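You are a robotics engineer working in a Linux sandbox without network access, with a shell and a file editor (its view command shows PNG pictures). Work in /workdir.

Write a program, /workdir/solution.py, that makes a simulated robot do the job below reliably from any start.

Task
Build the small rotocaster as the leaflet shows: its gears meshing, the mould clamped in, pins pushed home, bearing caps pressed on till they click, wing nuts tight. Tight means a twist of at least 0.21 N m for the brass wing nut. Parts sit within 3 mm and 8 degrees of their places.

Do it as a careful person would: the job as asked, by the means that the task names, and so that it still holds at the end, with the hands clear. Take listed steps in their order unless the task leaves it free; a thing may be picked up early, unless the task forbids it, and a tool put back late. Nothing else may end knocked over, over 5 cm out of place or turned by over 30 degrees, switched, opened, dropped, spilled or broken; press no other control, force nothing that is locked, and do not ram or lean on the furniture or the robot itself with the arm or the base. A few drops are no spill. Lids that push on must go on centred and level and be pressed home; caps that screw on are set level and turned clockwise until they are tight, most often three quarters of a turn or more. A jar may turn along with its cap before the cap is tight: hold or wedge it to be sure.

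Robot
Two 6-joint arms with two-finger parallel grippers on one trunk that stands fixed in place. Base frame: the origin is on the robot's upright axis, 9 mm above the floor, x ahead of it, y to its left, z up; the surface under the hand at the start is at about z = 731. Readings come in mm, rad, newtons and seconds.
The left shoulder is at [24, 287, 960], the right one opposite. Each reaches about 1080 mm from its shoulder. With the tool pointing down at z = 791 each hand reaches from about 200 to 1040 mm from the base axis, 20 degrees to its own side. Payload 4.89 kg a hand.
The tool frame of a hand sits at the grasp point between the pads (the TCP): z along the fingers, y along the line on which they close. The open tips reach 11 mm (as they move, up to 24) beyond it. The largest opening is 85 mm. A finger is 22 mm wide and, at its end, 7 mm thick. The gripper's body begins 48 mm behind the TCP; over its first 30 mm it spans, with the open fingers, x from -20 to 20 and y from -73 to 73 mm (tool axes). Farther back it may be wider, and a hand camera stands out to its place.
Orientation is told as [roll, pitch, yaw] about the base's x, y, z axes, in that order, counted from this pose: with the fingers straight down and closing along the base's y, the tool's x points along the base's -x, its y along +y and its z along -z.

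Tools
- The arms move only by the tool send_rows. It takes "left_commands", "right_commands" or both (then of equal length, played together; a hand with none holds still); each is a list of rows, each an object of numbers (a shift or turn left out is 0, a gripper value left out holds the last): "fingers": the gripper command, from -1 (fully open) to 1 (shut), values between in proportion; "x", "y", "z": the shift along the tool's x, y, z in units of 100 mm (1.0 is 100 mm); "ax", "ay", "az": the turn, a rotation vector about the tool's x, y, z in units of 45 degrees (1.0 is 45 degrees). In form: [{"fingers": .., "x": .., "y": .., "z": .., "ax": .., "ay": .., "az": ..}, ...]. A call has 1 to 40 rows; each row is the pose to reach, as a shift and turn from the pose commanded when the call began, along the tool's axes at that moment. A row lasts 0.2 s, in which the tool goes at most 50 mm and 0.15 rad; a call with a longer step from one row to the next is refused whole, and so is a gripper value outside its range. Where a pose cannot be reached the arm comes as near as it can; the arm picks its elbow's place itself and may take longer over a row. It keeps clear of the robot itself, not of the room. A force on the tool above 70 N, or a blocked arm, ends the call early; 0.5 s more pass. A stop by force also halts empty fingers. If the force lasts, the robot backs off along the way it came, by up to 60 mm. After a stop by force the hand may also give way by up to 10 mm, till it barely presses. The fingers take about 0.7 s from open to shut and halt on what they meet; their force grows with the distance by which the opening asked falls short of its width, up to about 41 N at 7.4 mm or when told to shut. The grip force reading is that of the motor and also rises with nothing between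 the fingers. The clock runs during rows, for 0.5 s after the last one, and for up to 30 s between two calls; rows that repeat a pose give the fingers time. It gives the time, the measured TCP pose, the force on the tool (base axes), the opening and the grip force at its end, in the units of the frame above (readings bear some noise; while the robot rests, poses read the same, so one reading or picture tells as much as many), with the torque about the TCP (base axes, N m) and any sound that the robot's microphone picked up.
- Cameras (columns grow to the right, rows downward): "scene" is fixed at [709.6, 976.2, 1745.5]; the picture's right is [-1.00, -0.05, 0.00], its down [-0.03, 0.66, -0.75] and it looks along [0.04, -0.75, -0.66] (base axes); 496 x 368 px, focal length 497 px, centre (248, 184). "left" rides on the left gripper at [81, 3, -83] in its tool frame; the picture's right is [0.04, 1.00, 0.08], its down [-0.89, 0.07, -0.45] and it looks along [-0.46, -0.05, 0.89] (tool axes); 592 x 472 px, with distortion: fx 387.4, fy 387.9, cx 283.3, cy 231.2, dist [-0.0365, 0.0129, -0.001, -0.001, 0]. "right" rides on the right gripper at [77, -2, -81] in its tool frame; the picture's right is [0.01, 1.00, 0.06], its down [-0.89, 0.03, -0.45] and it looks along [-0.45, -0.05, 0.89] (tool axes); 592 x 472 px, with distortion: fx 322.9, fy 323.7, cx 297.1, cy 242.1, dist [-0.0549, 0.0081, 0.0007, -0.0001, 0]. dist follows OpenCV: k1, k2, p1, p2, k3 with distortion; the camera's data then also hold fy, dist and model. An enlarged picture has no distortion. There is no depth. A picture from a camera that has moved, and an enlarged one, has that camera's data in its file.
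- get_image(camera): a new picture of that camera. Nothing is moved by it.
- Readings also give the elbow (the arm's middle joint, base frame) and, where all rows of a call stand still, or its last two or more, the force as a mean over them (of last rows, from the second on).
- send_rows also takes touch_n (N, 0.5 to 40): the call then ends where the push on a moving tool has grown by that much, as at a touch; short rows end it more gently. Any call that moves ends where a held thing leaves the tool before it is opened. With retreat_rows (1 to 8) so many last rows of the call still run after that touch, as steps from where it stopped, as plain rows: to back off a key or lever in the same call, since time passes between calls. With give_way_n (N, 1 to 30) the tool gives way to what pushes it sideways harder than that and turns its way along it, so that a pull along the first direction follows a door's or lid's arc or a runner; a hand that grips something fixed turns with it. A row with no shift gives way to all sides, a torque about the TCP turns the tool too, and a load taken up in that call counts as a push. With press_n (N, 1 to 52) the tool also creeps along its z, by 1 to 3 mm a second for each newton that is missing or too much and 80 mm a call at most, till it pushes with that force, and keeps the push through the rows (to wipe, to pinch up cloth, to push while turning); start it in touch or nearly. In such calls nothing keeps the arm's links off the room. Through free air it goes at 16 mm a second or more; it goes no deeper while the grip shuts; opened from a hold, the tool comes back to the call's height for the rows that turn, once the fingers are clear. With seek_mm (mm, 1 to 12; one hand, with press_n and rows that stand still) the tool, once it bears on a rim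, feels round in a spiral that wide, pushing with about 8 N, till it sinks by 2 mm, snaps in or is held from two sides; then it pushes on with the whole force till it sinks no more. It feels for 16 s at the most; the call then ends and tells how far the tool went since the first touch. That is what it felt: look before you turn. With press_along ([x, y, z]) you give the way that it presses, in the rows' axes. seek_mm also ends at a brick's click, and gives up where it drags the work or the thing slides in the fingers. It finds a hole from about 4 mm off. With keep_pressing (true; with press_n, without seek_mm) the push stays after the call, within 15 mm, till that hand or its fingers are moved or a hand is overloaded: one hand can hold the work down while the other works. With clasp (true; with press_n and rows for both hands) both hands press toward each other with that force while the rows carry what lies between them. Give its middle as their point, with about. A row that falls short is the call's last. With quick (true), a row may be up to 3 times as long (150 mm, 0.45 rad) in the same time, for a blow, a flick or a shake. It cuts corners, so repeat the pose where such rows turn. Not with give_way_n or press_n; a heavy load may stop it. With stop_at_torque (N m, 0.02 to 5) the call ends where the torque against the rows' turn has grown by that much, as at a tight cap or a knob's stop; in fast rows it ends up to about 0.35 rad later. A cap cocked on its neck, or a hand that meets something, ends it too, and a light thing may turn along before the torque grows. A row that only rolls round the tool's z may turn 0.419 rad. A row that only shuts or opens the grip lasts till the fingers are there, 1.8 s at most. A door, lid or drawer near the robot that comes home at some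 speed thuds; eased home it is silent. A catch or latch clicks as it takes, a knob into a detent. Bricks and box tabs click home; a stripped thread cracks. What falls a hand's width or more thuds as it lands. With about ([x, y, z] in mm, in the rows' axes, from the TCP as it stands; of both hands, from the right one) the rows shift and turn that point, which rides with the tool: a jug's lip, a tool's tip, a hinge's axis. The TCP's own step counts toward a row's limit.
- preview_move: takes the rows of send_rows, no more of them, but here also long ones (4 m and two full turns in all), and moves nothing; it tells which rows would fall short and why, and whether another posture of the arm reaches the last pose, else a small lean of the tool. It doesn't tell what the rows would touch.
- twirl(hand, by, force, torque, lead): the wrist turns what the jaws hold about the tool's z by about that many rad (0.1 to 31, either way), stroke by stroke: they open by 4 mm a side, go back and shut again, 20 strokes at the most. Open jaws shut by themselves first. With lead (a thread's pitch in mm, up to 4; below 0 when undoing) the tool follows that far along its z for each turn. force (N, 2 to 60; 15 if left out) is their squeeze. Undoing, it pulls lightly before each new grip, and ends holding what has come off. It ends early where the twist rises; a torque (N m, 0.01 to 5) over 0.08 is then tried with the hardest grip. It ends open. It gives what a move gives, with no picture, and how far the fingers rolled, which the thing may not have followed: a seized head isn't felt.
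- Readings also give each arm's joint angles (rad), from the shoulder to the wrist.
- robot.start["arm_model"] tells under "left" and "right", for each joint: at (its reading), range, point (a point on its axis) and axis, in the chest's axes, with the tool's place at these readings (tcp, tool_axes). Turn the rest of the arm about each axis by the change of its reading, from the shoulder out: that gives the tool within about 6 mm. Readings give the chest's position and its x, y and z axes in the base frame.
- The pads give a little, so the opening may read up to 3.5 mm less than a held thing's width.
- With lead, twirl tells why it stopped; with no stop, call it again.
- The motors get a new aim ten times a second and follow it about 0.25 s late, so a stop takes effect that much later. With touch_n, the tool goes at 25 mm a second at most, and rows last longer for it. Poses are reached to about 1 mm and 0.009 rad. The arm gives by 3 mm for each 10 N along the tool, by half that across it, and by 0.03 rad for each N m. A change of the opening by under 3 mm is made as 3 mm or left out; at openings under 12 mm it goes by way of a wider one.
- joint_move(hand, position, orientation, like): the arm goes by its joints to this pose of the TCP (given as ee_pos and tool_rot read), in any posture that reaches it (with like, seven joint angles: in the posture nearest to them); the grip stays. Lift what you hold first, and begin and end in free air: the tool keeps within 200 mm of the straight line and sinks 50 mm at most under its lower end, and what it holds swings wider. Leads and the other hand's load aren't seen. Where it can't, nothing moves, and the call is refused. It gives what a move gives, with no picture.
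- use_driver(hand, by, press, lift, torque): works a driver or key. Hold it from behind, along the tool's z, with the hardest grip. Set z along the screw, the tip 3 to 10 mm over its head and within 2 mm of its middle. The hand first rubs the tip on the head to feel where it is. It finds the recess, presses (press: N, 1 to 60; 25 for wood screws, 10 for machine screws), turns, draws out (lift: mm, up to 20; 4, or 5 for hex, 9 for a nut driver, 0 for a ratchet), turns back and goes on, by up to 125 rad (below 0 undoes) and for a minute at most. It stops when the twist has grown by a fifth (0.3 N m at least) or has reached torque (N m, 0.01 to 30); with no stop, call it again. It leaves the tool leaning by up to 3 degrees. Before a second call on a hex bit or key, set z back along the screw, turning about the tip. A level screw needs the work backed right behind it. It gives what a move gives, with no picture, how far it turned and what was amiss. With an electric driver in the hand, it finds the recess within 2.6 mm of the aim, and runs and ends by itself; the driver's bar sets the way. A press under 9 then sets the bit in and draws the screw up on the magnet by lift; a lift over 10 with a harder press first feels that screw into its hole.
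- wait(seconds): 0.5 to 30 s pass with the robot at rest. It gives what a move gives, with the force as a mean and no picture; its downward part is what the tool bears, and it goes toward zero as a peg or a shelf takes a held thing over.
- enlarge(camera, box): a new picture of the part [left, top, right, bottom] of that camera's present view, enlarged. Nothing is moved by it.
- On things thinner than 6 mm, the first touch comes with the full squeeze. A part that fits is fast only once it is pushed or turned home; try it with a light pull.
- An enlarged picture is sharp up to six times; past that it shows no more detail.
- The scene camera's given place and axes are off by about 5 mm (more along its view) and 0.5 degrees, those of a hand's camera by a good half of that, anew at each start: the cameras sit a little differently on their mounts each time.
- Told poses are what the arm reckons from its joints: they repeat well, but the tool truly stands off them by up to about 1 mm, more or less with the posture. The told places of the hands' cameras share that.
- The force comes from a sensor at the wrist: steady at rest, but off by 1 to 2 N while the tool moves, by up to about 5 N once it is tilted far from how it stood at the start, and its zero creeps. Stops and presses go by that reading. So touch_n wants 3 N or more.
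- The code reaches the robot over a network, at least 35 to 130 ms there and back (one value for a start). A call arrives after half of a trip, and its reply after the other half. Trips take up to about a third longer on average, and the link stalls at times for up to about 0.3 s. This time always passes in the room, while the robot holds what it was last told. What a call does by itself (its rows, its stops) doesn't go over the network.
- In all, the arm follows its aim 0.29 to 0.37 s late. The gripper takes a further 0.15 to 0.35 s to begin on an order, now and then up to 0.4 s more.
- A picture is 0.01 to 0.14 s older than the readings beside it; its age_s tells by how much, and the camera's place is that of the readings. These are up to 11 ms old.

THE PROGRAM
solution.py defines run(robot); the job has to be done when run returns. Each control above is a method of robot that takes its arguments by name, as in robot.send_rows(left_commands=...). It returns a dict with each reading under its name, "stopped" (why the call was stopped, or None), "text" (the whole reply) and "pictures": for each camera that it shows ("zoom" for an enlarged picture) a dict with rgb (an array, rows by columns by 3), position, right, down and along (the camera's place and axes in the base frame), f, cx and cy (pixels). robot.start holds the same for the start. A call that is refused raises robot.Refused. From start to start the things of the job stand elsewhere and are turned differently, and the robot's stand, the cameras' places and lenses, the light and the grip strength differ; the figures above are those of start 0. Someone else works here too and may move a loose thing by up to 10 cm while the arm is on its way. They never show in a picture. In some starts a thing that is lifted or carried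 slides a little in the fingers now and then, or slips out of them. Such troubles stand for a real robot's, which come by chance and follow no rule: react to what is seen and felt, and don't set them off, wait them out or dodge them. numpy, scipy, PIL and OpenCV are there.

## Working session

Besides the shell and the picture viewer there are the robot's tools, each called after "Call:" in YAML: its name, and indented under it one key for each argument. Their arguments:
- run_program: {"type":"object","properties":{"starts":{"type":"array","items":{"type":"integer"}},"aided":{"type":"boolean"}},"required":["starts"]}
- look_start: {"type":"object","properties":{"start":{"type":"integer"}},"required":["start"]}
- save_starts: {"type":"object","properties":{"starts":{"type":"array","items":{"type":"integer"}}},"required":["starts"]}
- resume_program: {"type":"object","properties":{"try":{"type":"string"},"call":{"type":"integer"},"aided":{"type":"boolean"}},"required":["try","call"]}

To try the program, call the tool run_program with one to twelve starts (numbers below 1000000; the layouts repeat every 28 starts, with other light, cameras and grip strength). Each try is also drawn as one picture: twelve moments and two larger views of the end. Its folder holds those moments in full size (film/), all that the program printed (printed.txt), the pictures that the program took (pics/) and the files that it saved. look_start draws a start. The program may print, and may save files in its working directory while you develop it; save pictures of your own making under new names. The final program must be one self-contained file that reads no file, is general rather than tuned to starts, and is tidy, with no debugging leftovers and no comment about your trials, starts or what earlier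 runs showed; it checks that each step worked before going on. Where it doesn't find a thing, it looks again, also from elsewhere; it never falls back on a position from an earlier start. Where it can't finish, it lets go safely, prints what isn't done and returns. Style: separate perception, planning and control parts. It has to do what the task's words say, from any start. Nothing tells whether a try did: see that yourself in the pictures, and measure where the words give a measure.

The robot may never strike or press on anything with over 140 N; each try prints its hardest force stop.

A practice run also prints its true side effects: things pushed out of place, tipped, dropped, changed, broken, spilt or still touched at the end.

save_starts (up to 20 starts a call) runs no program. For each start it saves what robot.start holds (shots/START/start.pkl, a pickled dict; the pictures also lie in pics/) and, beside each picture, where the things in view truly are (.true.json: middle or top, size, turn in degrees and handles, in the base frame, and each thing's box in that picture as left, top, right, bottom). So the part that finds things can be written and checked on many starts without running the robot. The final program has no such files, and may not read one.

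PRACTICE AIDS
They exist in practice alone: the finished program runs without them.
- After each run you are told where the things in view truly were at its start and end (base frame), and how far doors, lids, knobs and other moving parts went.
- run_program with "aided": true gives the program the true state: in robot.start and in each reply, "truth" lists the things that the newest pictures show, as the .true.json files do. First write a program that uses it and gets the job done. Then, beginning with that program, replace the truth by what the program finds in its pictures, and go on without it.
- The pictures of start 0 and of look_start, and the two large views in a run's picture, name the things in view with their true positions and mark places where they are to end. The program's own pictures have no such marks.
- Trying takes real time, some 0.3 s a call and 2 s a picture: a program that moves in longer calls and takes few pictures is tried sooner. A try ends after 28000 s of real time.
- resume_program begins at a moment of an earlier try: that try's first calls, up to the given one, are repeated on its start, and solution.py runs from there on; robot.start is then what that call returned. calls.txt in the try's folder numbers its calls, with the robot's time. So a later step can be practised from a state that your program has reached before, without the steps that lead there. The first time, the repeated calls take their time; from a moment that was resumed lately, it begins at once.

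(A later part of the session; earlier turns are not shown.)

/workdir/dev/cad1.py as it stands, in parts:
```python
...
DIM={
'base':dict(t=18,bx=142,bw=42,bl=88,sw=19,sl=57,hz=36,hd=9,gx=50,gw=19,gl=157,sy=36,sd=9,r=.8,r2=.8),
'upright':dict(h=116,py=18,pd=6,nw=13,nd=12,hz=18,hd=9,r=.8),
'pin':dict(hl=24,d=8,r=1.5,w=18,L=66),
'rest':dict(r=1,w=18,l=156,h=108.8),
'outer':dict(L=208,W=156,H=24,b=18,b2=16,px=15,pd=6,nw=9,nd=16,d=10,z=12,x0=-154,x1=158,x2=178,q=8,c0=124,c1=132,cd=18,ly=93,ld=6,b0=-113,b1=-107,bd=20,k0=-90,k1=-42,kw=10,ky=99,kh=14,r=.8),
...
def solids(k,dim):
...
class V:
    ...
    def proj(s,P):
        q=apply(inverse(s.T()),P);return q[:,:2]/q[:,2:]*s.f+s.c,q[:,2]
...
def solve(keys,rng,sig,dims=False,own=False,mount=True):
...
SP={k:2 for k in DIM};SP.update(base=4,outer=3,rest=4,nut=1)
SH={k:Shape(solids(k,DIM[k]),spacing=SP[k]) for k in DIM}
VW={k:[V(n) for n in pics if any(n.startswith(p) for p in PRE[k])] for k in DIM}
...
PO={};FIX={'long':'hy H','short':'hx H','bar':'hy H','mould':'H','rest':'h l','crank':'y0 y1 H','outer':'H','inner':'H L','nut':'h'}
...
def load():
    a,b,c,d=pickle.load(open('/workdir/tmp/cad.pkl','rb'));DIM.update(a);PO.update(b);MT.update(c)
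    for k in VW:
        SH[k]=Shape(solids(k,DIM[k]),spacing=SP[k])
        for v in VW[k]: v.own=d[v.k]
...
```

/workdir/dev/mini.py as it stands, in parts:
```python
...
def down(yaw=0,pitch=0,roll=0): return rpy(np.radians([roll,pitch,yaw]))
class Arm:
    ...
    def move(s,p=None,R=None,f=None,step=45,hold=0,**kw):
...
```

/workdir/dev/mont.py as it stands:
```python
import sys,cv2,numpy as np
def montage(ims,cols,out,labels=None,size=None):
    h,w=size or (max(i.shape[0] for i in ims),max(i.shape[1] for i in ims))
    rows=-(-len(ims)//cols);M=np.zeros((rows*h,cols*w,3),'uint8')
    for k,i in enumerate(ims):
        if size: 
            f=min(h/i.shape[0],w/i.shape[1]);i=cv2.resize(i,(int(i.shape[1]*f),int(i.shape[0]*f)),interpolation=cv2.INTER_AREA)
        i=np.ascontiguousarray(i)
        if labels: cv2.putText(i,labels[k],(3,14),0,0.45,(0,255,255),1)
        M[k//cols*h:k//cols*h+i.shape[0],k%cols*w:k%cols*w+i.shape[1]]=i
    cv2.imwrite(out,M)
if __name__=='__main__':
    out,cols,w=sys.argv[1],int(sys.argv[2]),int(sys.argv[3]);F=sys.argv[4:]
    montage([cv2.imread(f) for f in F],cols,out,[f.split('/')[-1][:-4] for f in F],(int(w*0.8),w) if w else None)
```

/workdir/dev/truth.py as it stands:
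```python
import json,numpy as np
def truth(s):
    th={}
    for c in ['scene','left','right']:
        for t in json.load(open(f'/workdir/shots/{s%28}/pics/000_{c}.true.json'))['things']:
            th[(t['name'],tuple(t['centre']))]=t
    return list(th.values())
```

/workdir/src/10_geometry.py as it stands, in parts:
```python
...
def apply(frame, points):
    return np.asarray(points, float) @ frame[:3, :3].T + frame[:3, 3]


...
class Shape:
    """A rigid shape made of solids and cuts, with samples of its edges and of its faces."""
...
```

View /workdir/tmp/a.png

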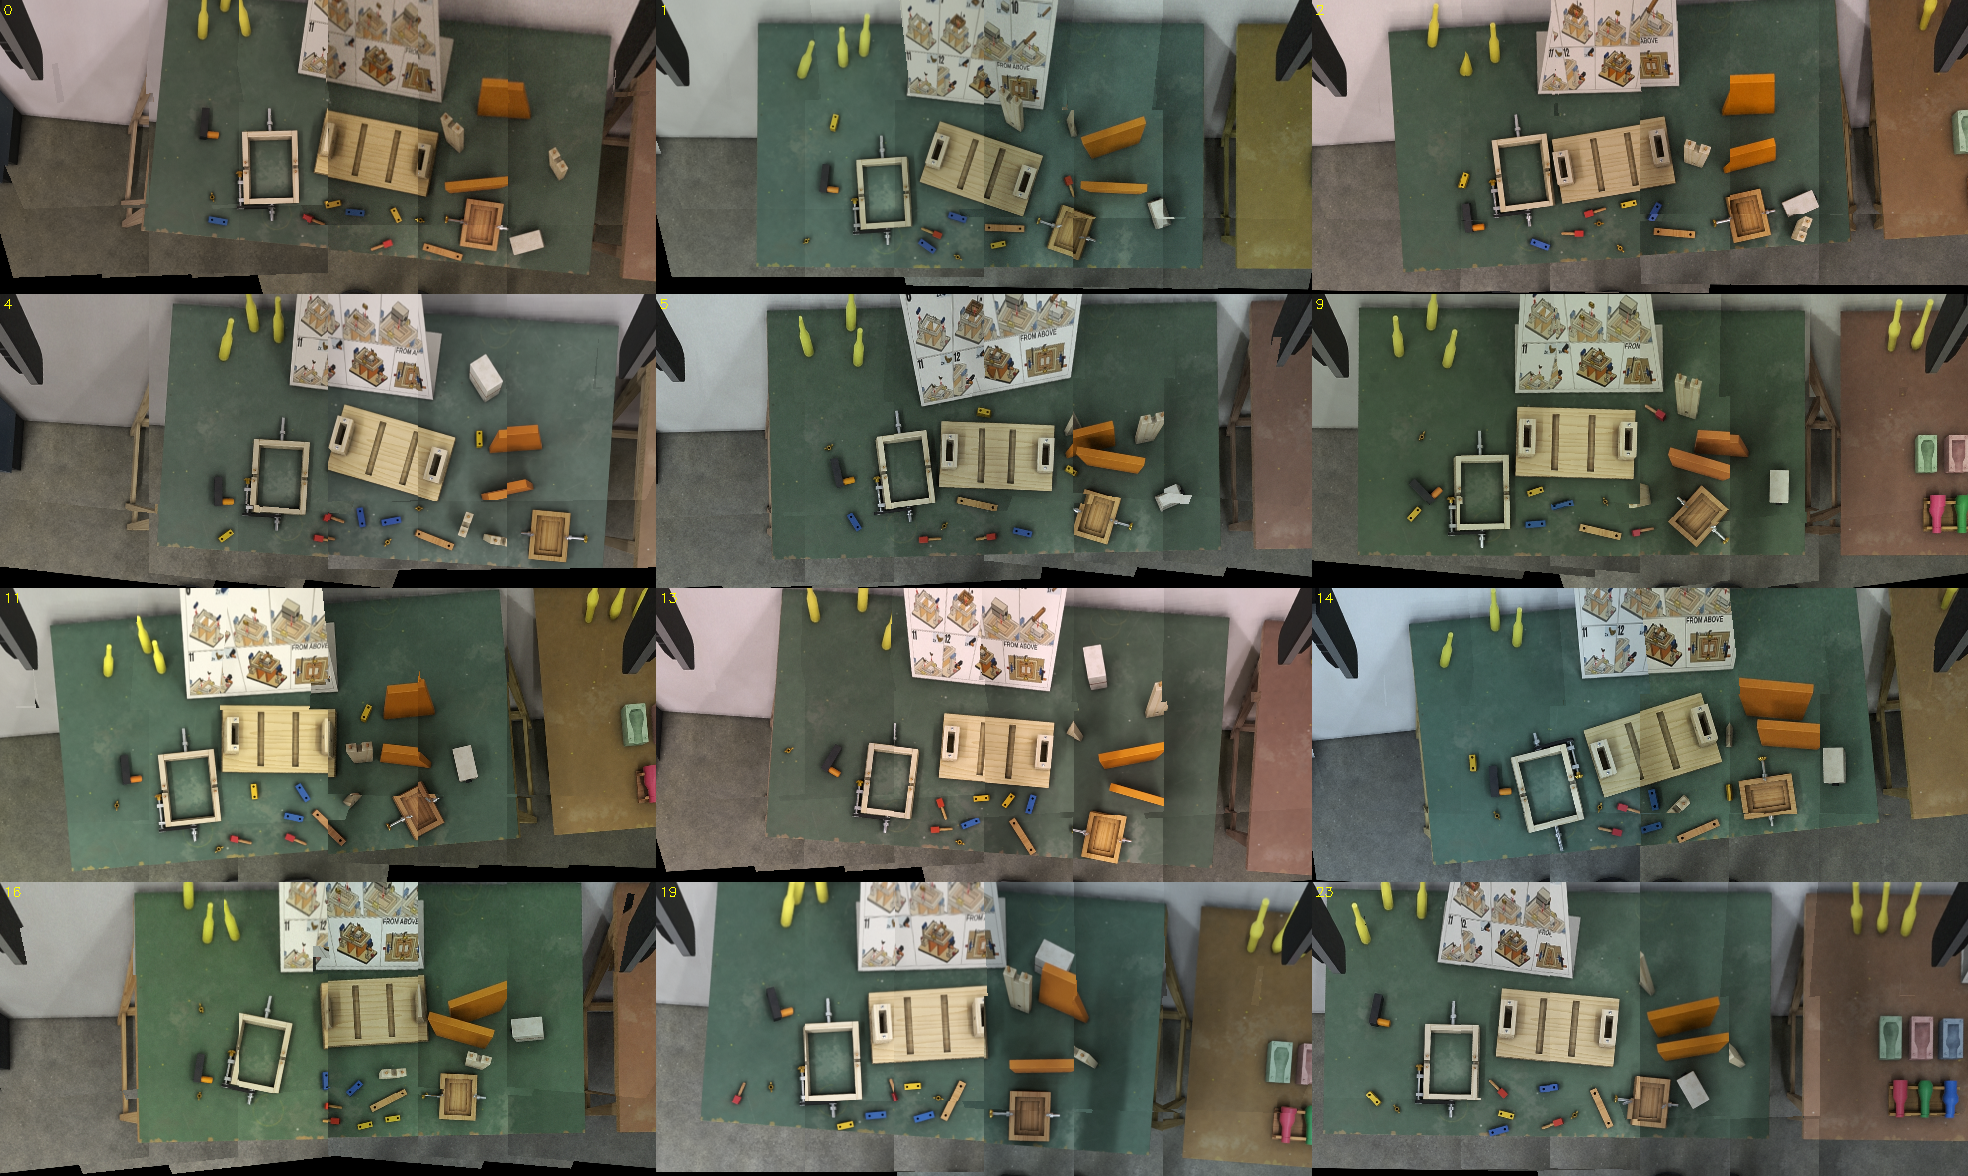

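```bash
cd /workdir && cat > solution.py <<'EOF'
import sys; sys.path.insert(0,'/workdir/dev')
from mini import *
def run(robot):
    L=Arm(robot,'left');P=lambda r:print(r['t'],r['left_ee_pos'],r['left_tool_rot'],r['left_wrist_force'],r['left_wrist_torque'],r['left_width'],r['left_grip_force'])
    c=np.array([925+145*np.sin(np.radians(5)),243+145*np.cos(np.radians(5)),794+8])
    P(L.move(c+[0,0,70],down(-5),hold=2));P(L.move(c,hold=2));P(L.move(f=1,hold=5))
    for i in range(3): P(L.move(L.p+[-19,0,0],step=5))
    P(L.move(L.p+[0,0,3],step=5))
    P(L.move(L.p+[0,0,-3],step=5))
    P(L.move(f=-1,hold=4));P(L.move(L.p+[0,0,60],f=-1))
    P(L.move(L.p+[-38,3,0],f=1,hold=5))
    r=L.move(L.p+[0,0,-60],step=3,touch_n=4);print(r['text'])
    P(robot.wait(seconds=1))
    P(L.move(hold=3))
    r=L.move(hold=10,press_n=30);print(r['text'][:600])
    P(robot.wait(seconds=1))
    P(L.move(hold=3))
    P(L.move(L.p+[0,0,60],hold=3));print(L.p)
    r=robot.preview_move(left_commands=[{'x':0.0}]);print(r['text'])
    r=robot.preview_move(left_commands=[{'x':-2.0}]);print(r['text'])
EOF
```

```text
(no output)
```

Call:
run_program:
  starts: [23]
  aided: true

```text
start 23: the program ran to its end; ended at 35 s after 20 calls; force stops 0; side effects: none; picture: runs/009_start23/film.png
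truly, at the start (base frame, mm): caster base middle [925.0, 243.0, 767.0], turned -95.0 degrees; caster upright middle [1048.0, -20.0, 802.0], turned -46.0 degrees; locking pin middle [649.0, 256.0, 749.0], turned 108.0 degrees; loading rest middle [854.0, -149.0, 794.0], turned 9.0 degrees; caster upright middle [840.0, -285.0, 802.0], turned 123.0 degrees; locking pin middle [754.0, 414.0, 749.0], turned -134.0 degrees; loading rest middle [927.0, -128.0, 794.0], turned 13.0 degrees; outer frame middle [837.0, 561.0, 757.0], turned -1.0 degrees; inner frame middle [715.0, -18.0, 775.0], turned -6.0 degrees; trial mould middle [754.0, -150.0, 763.0], turned 30.0 degrees; clamp bar middle [696.0, 114.0, 746.0], turned 115.0 degrees; caster crank middle [973.0, 749.0, 751.0], turned -12.0 degrees; long bearing cap middle [754.0, 266.0, 748.0], turned 6.0 degrees; long bearing cap middle [632.0, 411.0, 748.0], turned -164.0 degrees; short bearing cap middle [677.0, 390.0, 748.0], turned 76.0 degrees; short bearing cap middle [724.0, 773.0, 748.0], turned 43.0 degrees
truly, at the end (base frame, mm): caster base middle [870.0, 244.0, 767.0], turned -95.0 degrees; caster upright middle [1048.0, -20.0, 802.0], turned -46.0 degrees; locking pin middle [649.0, 256.0, 749.0], turned 108.0 degrees; loading rest middle [854.0, -149.0, 794.0], turned 9.0 degrees; caster upright middle [840.0, -285.0, 802.0], turned 123.0 degrees; locking pin middle [754.0, 414.0, 749.0], turned -134.0 degrees; loading rest middle [927.0, -128.0, 794.0], turned 13.0 degrees; outer frame middle [837.0, 561.0, 757.0], turned -1.0 degrees; inner frame middle [715.0, -18.0, 775.0], turned -6.0 degrees; trial mould middle [754.0, -150.0, 763.0], turned 30.0 degrees; clamp bar middle [696.0, 114.0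, 746.0], turned 115.0 degrees; caster crank middle [973.0, 749.0, 751.0], turned -12.0 degrees; long bearing cap middle [754.0, 266.0, 748.0], turned 6.0 degrees; long bearing cap middle [632.0, 411.0, 748.0], turned -164.0 degrees; short bearing cap middle [677.0, 390.0, 748.0], turned 76.0 degrees; short bearing cap middle [724.0, 773.0, 748.0], turned 43.0 degrees
0.04, -0.02] 85.3 0.0
20.2 [842.3, 390.8, 862.2] [-0.002, -0.002, -0.086] [0.3, 0.3, 0.6] [-0.04, 0.06, -0.01] 0.0 25.5
stop stopped in row 18 (left hand): the force on the tool changed by as much as was asked; the commanded pose now lies on the row's line, as far along as the tool got
t: 24.5
left_ee_pos: [842.2, 390.6, 817.5]
left_tool_rot: [-0.002, -0.002, -0.086]
left_wrist_force: [0.6, 0.7, 0.6]
left_wrist_torque: [-0.09, 0.08, -0.01]
left_width: 0.0
left_grip_force: 25.0
left_joint angles: [-0.134, 0.859, 0.0, 1.183, 2.044, 1.569, -0.222]
left_elbow: [379.8, 456.0, 1238.0]
right_ee_pos: [542.7, -141.0, 1052.4]
right_tool_rot: [0.0, 0.0, 0.0]
right_wrist_force: [0.0, -0.8, -0.6]
right_wrist_torque: [0.1, 0.01, 0.0]
right_width: 85.3
right_grip_force: 0.2
right_joint angles: [0.281, 0.138, 0.0, 1.655, 1.792, 1.571, 0.281]
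right_elbow: [114.0, -397.1, 1381.1]
left joints allow a turn about the tool's z of: [2.793, -3.142]
chest position: [0.0, 0.0, 959.8]
chest axes: [[1.0, 0.0, 0.0], [0.0, 1.0, 0.0], [0.0, 0.0, 1.0]]
stopped in row 18 (left hand): the force on the tool changed by as much as was asked; the commanded pose now lies on the row's line, as far along as the tool got
26.1 [842.3, 390.6, 817.5] [0.0, -0.002, -0.086] [0.6, 0.5, 0.2] [-0.06, 0.1, -0.01] 0.0 25.5
27.5 [842.3, 390.6, 817.5] [0.0, -0.002, -0.086] [0.6, 0.1, 0.6] [-0.01, 0.1, -0.01] 0.0 24.2
stop None
t: 30.4
left_ee_pos: [842.3, 390.6, 817.3]
left_tool_rot: [0.002, -0.005, -0.086]
left_wrist_force: [-8.3, 0.3, 30.9]
left_mean force: [-6.9, 0.27, 26.25]
left_wrist_torque: [-0.08, 0.29, 0.0]
left_width: 0.0
left_grip_force: 23.9
left_joint angles: [-0.134, 0.86, 0.0, 1.185, 2.051, 1.571, -0.222]
left_elbow: [380.0, 456.1, 1236.9]
right_ee_pos: [541.4, -141.6, 1052.8]
right_tool_rot: [0.0, 0.0, 0.0]
right_wrist_force: [0.1, -0.9, -0.4]
right_mean force: [-0.02, -0.82, -0.41]
right_wrist_torque: [0.11, 0.02, 0.0]
right_width: 85.3
right_grip_force: 0.0
right_joint angles: [0.281, 0.138, 0.0, 1
32.0 [842.3, 390.6, 817.3] [0.002, -0.005, -0.086] [-8.3, 0.3, 30.9] [-0.09, 0.3, -0.01] 0.0 23.8
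33.5 [842.3, 390.6, 817.3] [0.002, -0.005, -0.086] [-8.2, 0.1, 31.1] [-0.06, 0.31, -0.02] 0.0 24.4
35.2 [842.3, 390.6, 861.8] [-0.001, -0.002, -0.086] [0.4, 0.1, 0.3] [-0.02, 0.07, -0.02] 0.0 25.8
[842.3 390.6 877.3]
every row is in reach
left hand would fall short: row 1 (row 1: joint 3 at its end (1 is at the shoulder); short by 69.0 mm and 0.0 rad; no clear posture reaches the last pose from here)
```

```bash
cd /workdir && head -12 runs/009_start23/printed.txt
```

```text
2.9 [937.7, 387.7, 871.7] [0.002, -0.002, -0.087] [0.3, 1.0, 0.3] [-0.14, 0.03, -0.02] 85.3 0.1
4.4 [937.8, 387.9, 802.4] [0.002, -0.003, -0.087] [0.4, 0.8, 0.4] [-0.11, 0.07, 0.0] 85.3 0.1
7.1 [937.4, 387.2, 802.5] [-0.002, -0.002, -0.087] [1.5, -1.4, 2.6] [-0.42, 0.27, -0.07] 42.1 34.1
8.6 [919.0, 388.7, 801.6] [0.0, -0.003, -0.075] [2.5, 0.4, 0.2] [0.29, -0.04, 0.4] 42.1 34.0
10.9 [899.1, 387.5, 801.6] [0.003, -0.004, -0.078] [1.7, 0.7, -1.2] [0.25, -0.09, 0.3] 42.1 33.6
12.4 [880.4, 387.8, 801.9] [0.002, -0.004, -0.078] [1.6, 0.5, -1.1] [0.13, -0.13, 0.27] 42.1 34.1
13.2 [880.5, 387.7, 804.3] [0.009, -0.003, -0.085] [0.2, 0.1, -1.7] [0.31, -0.15, 0.01] 42.1 33.9
14.1 [880.3, 388.0, 802.1] [0.0, -0.005, -0.085] [1.6, 1.2, -1.3] [0.14, -0.05, 0.3] 42.1 33.9
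17.2 [881.0, 388.0, 801.3] [-0.003, 0.004, -0.085] [-0.2, 0.6, 0.8] [-0.08, -0.02, -0.02] 85.3 0.1
18.3 [880.5, 387.5, 861.0] [-0.003, 0.002, -0.085] [0.3, 0.5, -0.1] [-0.06, 0.04, -0.02] 85.3 0.0
20.2 [842.3, 390.8, 862.2] [-0.002, -0.002, -0.086] [0.3, 0.3, 0.6] [-0.04, 0.06, -0.01] 0.0 25.5
stop stopped in row 18 (left hand): the force on the tool changed by as much as was asked; the commanded pose now lies on the row's line, as far along as the tool got
```

```bash
cd /workdir/dev && cat > cad2.py <<'EOF'
from cad1 import *
load()
DIM['base'].update(r2=.8,r=.8,hz=40,hd=9,t=20);FIX['base']='r2 r'
DIM['outer'].update(k1=-40)
for k in ['base','outer']: SH[k]=Shape(solids(k,DIM[k]),spacing=SP[k])
VW['base']+=[V(v.k) for v in VW['outer'] if v.k.startswith('outer')]
for rng in [1.5,1.5,1,1,1,.7]: solve(['base'],rng,rng/3,dims=True,own=True,mount=False)
print(PO['base'][2,3],{q:round(float(x),2) for q,x in DIM['base'].items()})
def rect(k,v,o,a,b,w,h,sc):
    u,t=np.meshgrid(np.arange(-w,w,1/sc),np.arange(h,-h,-1/sc));P=np.array(o)+u[...,None]*a+t[...,None]*b
    uv=v.proj(apply(PO[k],P.reshape(-1,3)))[0].reshape(u.shape+(2,)).astype('f4')
    im=cv2.remap((255*(v.im[...,::-1]/255)**.6).astype('u1'),uv,None,cv2.INTER_CUBIC)
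    for x in range(-w+w%2,w,2):
        for y in range(-h+h%2,h,2): cv2.circle(im,(int((x+w)*sc),int((h-y)*sc)),2 if x%10==0 and y%10==0 else 1,(255,0,255),-1)
    return im
I=[rect('crank',VW['crank'][i],(0,0,0),Y,Z,10,10,20) for i in (5,7)]+[rect('nut',VW['nut'][i],(0,y,0),X,Z,18,18,11) for i,y in ((5,-1.7),(6,1.7))]
I+=[rect('outer',VW['outer'][i],(166,0,15.6),X,Y,14,14,14) for i in (19,20)]+[rect('outer',VW['outer'][9],(-14,93,12),X,Y,20,20,10),rect('inner',VW['inner'][0],(0,100,12),X,Y,20,20,10)]
montage(I,4,'../tmp/a.png')
EOF
python3 cad2.py | tail -2
```

```text
0.7 {'base': 0.16}
736.3405261819065 {'t': 19.99, 'bx': 144.68, 'bw': 42.21, 'bl': 87.87, 'sw': 18.76, 'sl': 56.65, 'hz': 40.83, 'hd': 9.01, 'gx': 49.94, 'gw': 18.99, 'gl': 155.74, 'sy': 36.32, 'sd': 8.03, 'r': 0.8, 'r2': 0.8}
```

View /workdir/tmp/a.png

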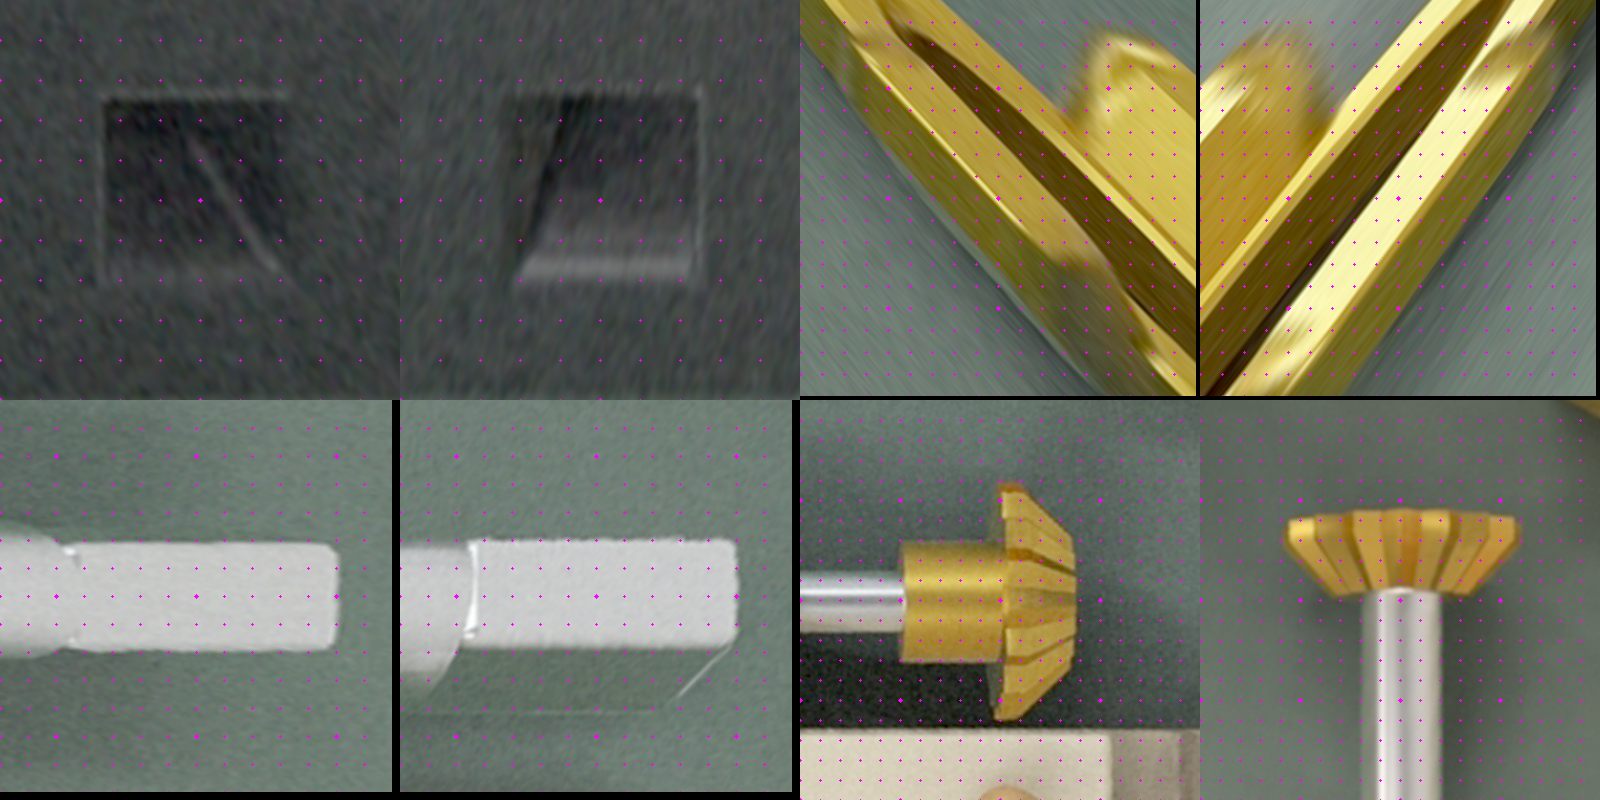

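```bash
cd /workdir && ls -la . src dev runs tmp | head -120
```

```text
.:
total 44
drwxr-xr-x  9 agent agent 4096 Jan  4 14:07 .
drwxr-xr-x 22 root  root  4096 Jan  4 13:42 ..
drwxr-xr-x  3 agent agent 4096 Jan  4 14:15 dev
drwxr-xr-x  2 agent agent 4096 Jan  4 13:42 pics
drwxr-xr-x 20 agent agent 4096 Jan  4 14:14 runs
drwxr-xr-x 34 agent agent 4096 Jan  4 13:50 shots
-rw-r--r--  1 agent agent 1041 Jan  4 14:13 solution.py
drwxr-xr-x  2 agent agent 4096 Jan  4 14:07 src
drwxr-xr-x  3 agent agent 4096 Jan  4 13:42 start0
drwxr-xr-x  2 agent agent 4096 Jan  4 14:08 tmp

dev:
total 60
drwxr-xr-x 3 agent agent 4096 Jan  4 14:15 .
drwxr-xr-x 9 agent agent 4096 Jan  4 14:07 ..
drwxr-xr-x 2 agent agent 4096 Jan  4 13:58 __pycache__
-rw-r--r-- 1 agent agent 1806 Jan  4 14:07 cad0.py
-rw-r--r-- 1 agent agent 9507 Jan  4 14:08 cad1.py
-rw-r--r-- 1 agent agent 1261 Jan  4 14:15 cad2.py
-rw-r--r-- 1 agent agent 3170 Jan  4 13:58 collect1.py
-rw-r--r-- 1 agent agent 2110 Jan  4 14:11 collect2.py
-rw-r--r-- 1 agent agent 1020 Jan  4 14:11 g1.py
-rw-r--r-- 1 agent agent 1286 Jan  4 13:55 mini.py
-rw-r--r-- 1 agent agent  812 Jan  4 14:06 mont.py
-rw-r--r-- 1 agent agent  698 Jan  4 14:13 o1.py
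-rw-r--r-- 1 agent agent  258 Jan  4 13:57 truth.py

runs:
total 88
drwxr-xr-x 20 agent agent  4096 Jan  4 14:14 .
drwxr-xr-x  9 agent agent  4096 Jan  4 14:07 ..
drwxr-xr-x  3 agent agent  4096 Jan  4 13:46 002_start1
drwxr-xr-x  4 agent agent  4096 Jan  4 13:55 004_start0
drwxr-xr-x  4 agent agent  4096 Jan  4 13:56 005_start0
drwxr-xr-x  4 agent agent 12288 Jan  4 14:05 006_start7
drwxr-xr-x  4 agent agent  4096 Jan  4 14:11 007_start7
drwxr-xr-x  4 agent agent  4096 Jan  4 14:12 008_start0
drwxr-xr-x  4 agent agent  4096 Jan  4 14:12 008_start1
drwxr-xr-x  4 agent agent  4096 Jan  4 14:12 008_start11
drwxr-xr-x  4 agent agent  4096 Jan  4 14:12 008_start13
drwxr-xr-x  4 agent agent  4096 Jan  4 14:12 008_start14
drwxr-xr-x  4 agent agent  4096 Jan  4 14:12 008_start16
drwxr-xr-x  4 agent agent  4096 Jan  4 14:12 008_start19
drwxr-xr-x  4 agent agent  4096 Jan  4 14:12 008_start2
drwxr-xr-x  4 agent agent  4096 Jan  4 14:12 008_start23
drwxr-xr-x  4 agent agent  4096 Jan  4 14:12 008_start4
drwxr-xr-x  4 agent agent  4096 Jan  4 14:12 008_start5
drwxr-xr-x  4 agent agent  4096 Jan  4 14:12 008_start9
drwxr-xr-x  4 agent agent  4096 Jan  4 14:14 009_start23

src:
total 24
drwxr-xr-x 2 agent agent  4096 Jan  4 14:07 .
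drwxr-xr-x 9 agent agent  4096 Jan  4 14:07 ..
-rw-r--r-- 1 agent agent   404 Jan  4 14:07 00_head.py
-rw-r--r-- 1 agent agent 12088 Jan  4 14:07 10_geometry.py

tmp:
total 27956
drwxr-xr-x 2 agent agent    4096 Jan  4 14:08 .
drwxr-xr-x 9 agent agent    4096 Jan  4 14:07 ..
-rw-r--r-- 1 agent agent 1424256 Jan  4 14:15 a.png
-rw-r--r-- 1 agent agent 2624897 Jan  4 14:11 b.png
-rw-r--r-- 1 agent agent 3131302 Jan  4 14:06 c.png
-rw-r--r-- 1 agent agent   19784 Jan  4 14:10 cad.pkl
-rw-r--r-- 1 agent agent 3184862 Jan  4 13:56 leaf0.png
-rw-r--r-- 1 agent agent 3541023 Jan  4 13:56 leaf1.png
-rw-r--r-- 1 agent agent 3430327 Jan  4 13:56 leaf2.png
-rw-r--r-- 1 agent agent 1828232 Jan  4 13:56 leaf3.png
-rw-r--r-- 1 agent agent 4747297 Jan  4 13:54 m0.png
-rw-r--r-- 1 agent agent 4662553 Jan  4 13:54 m1.png
-rw-r--r-- 1 agent agent     293 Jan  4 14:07 mount7.pkl
```

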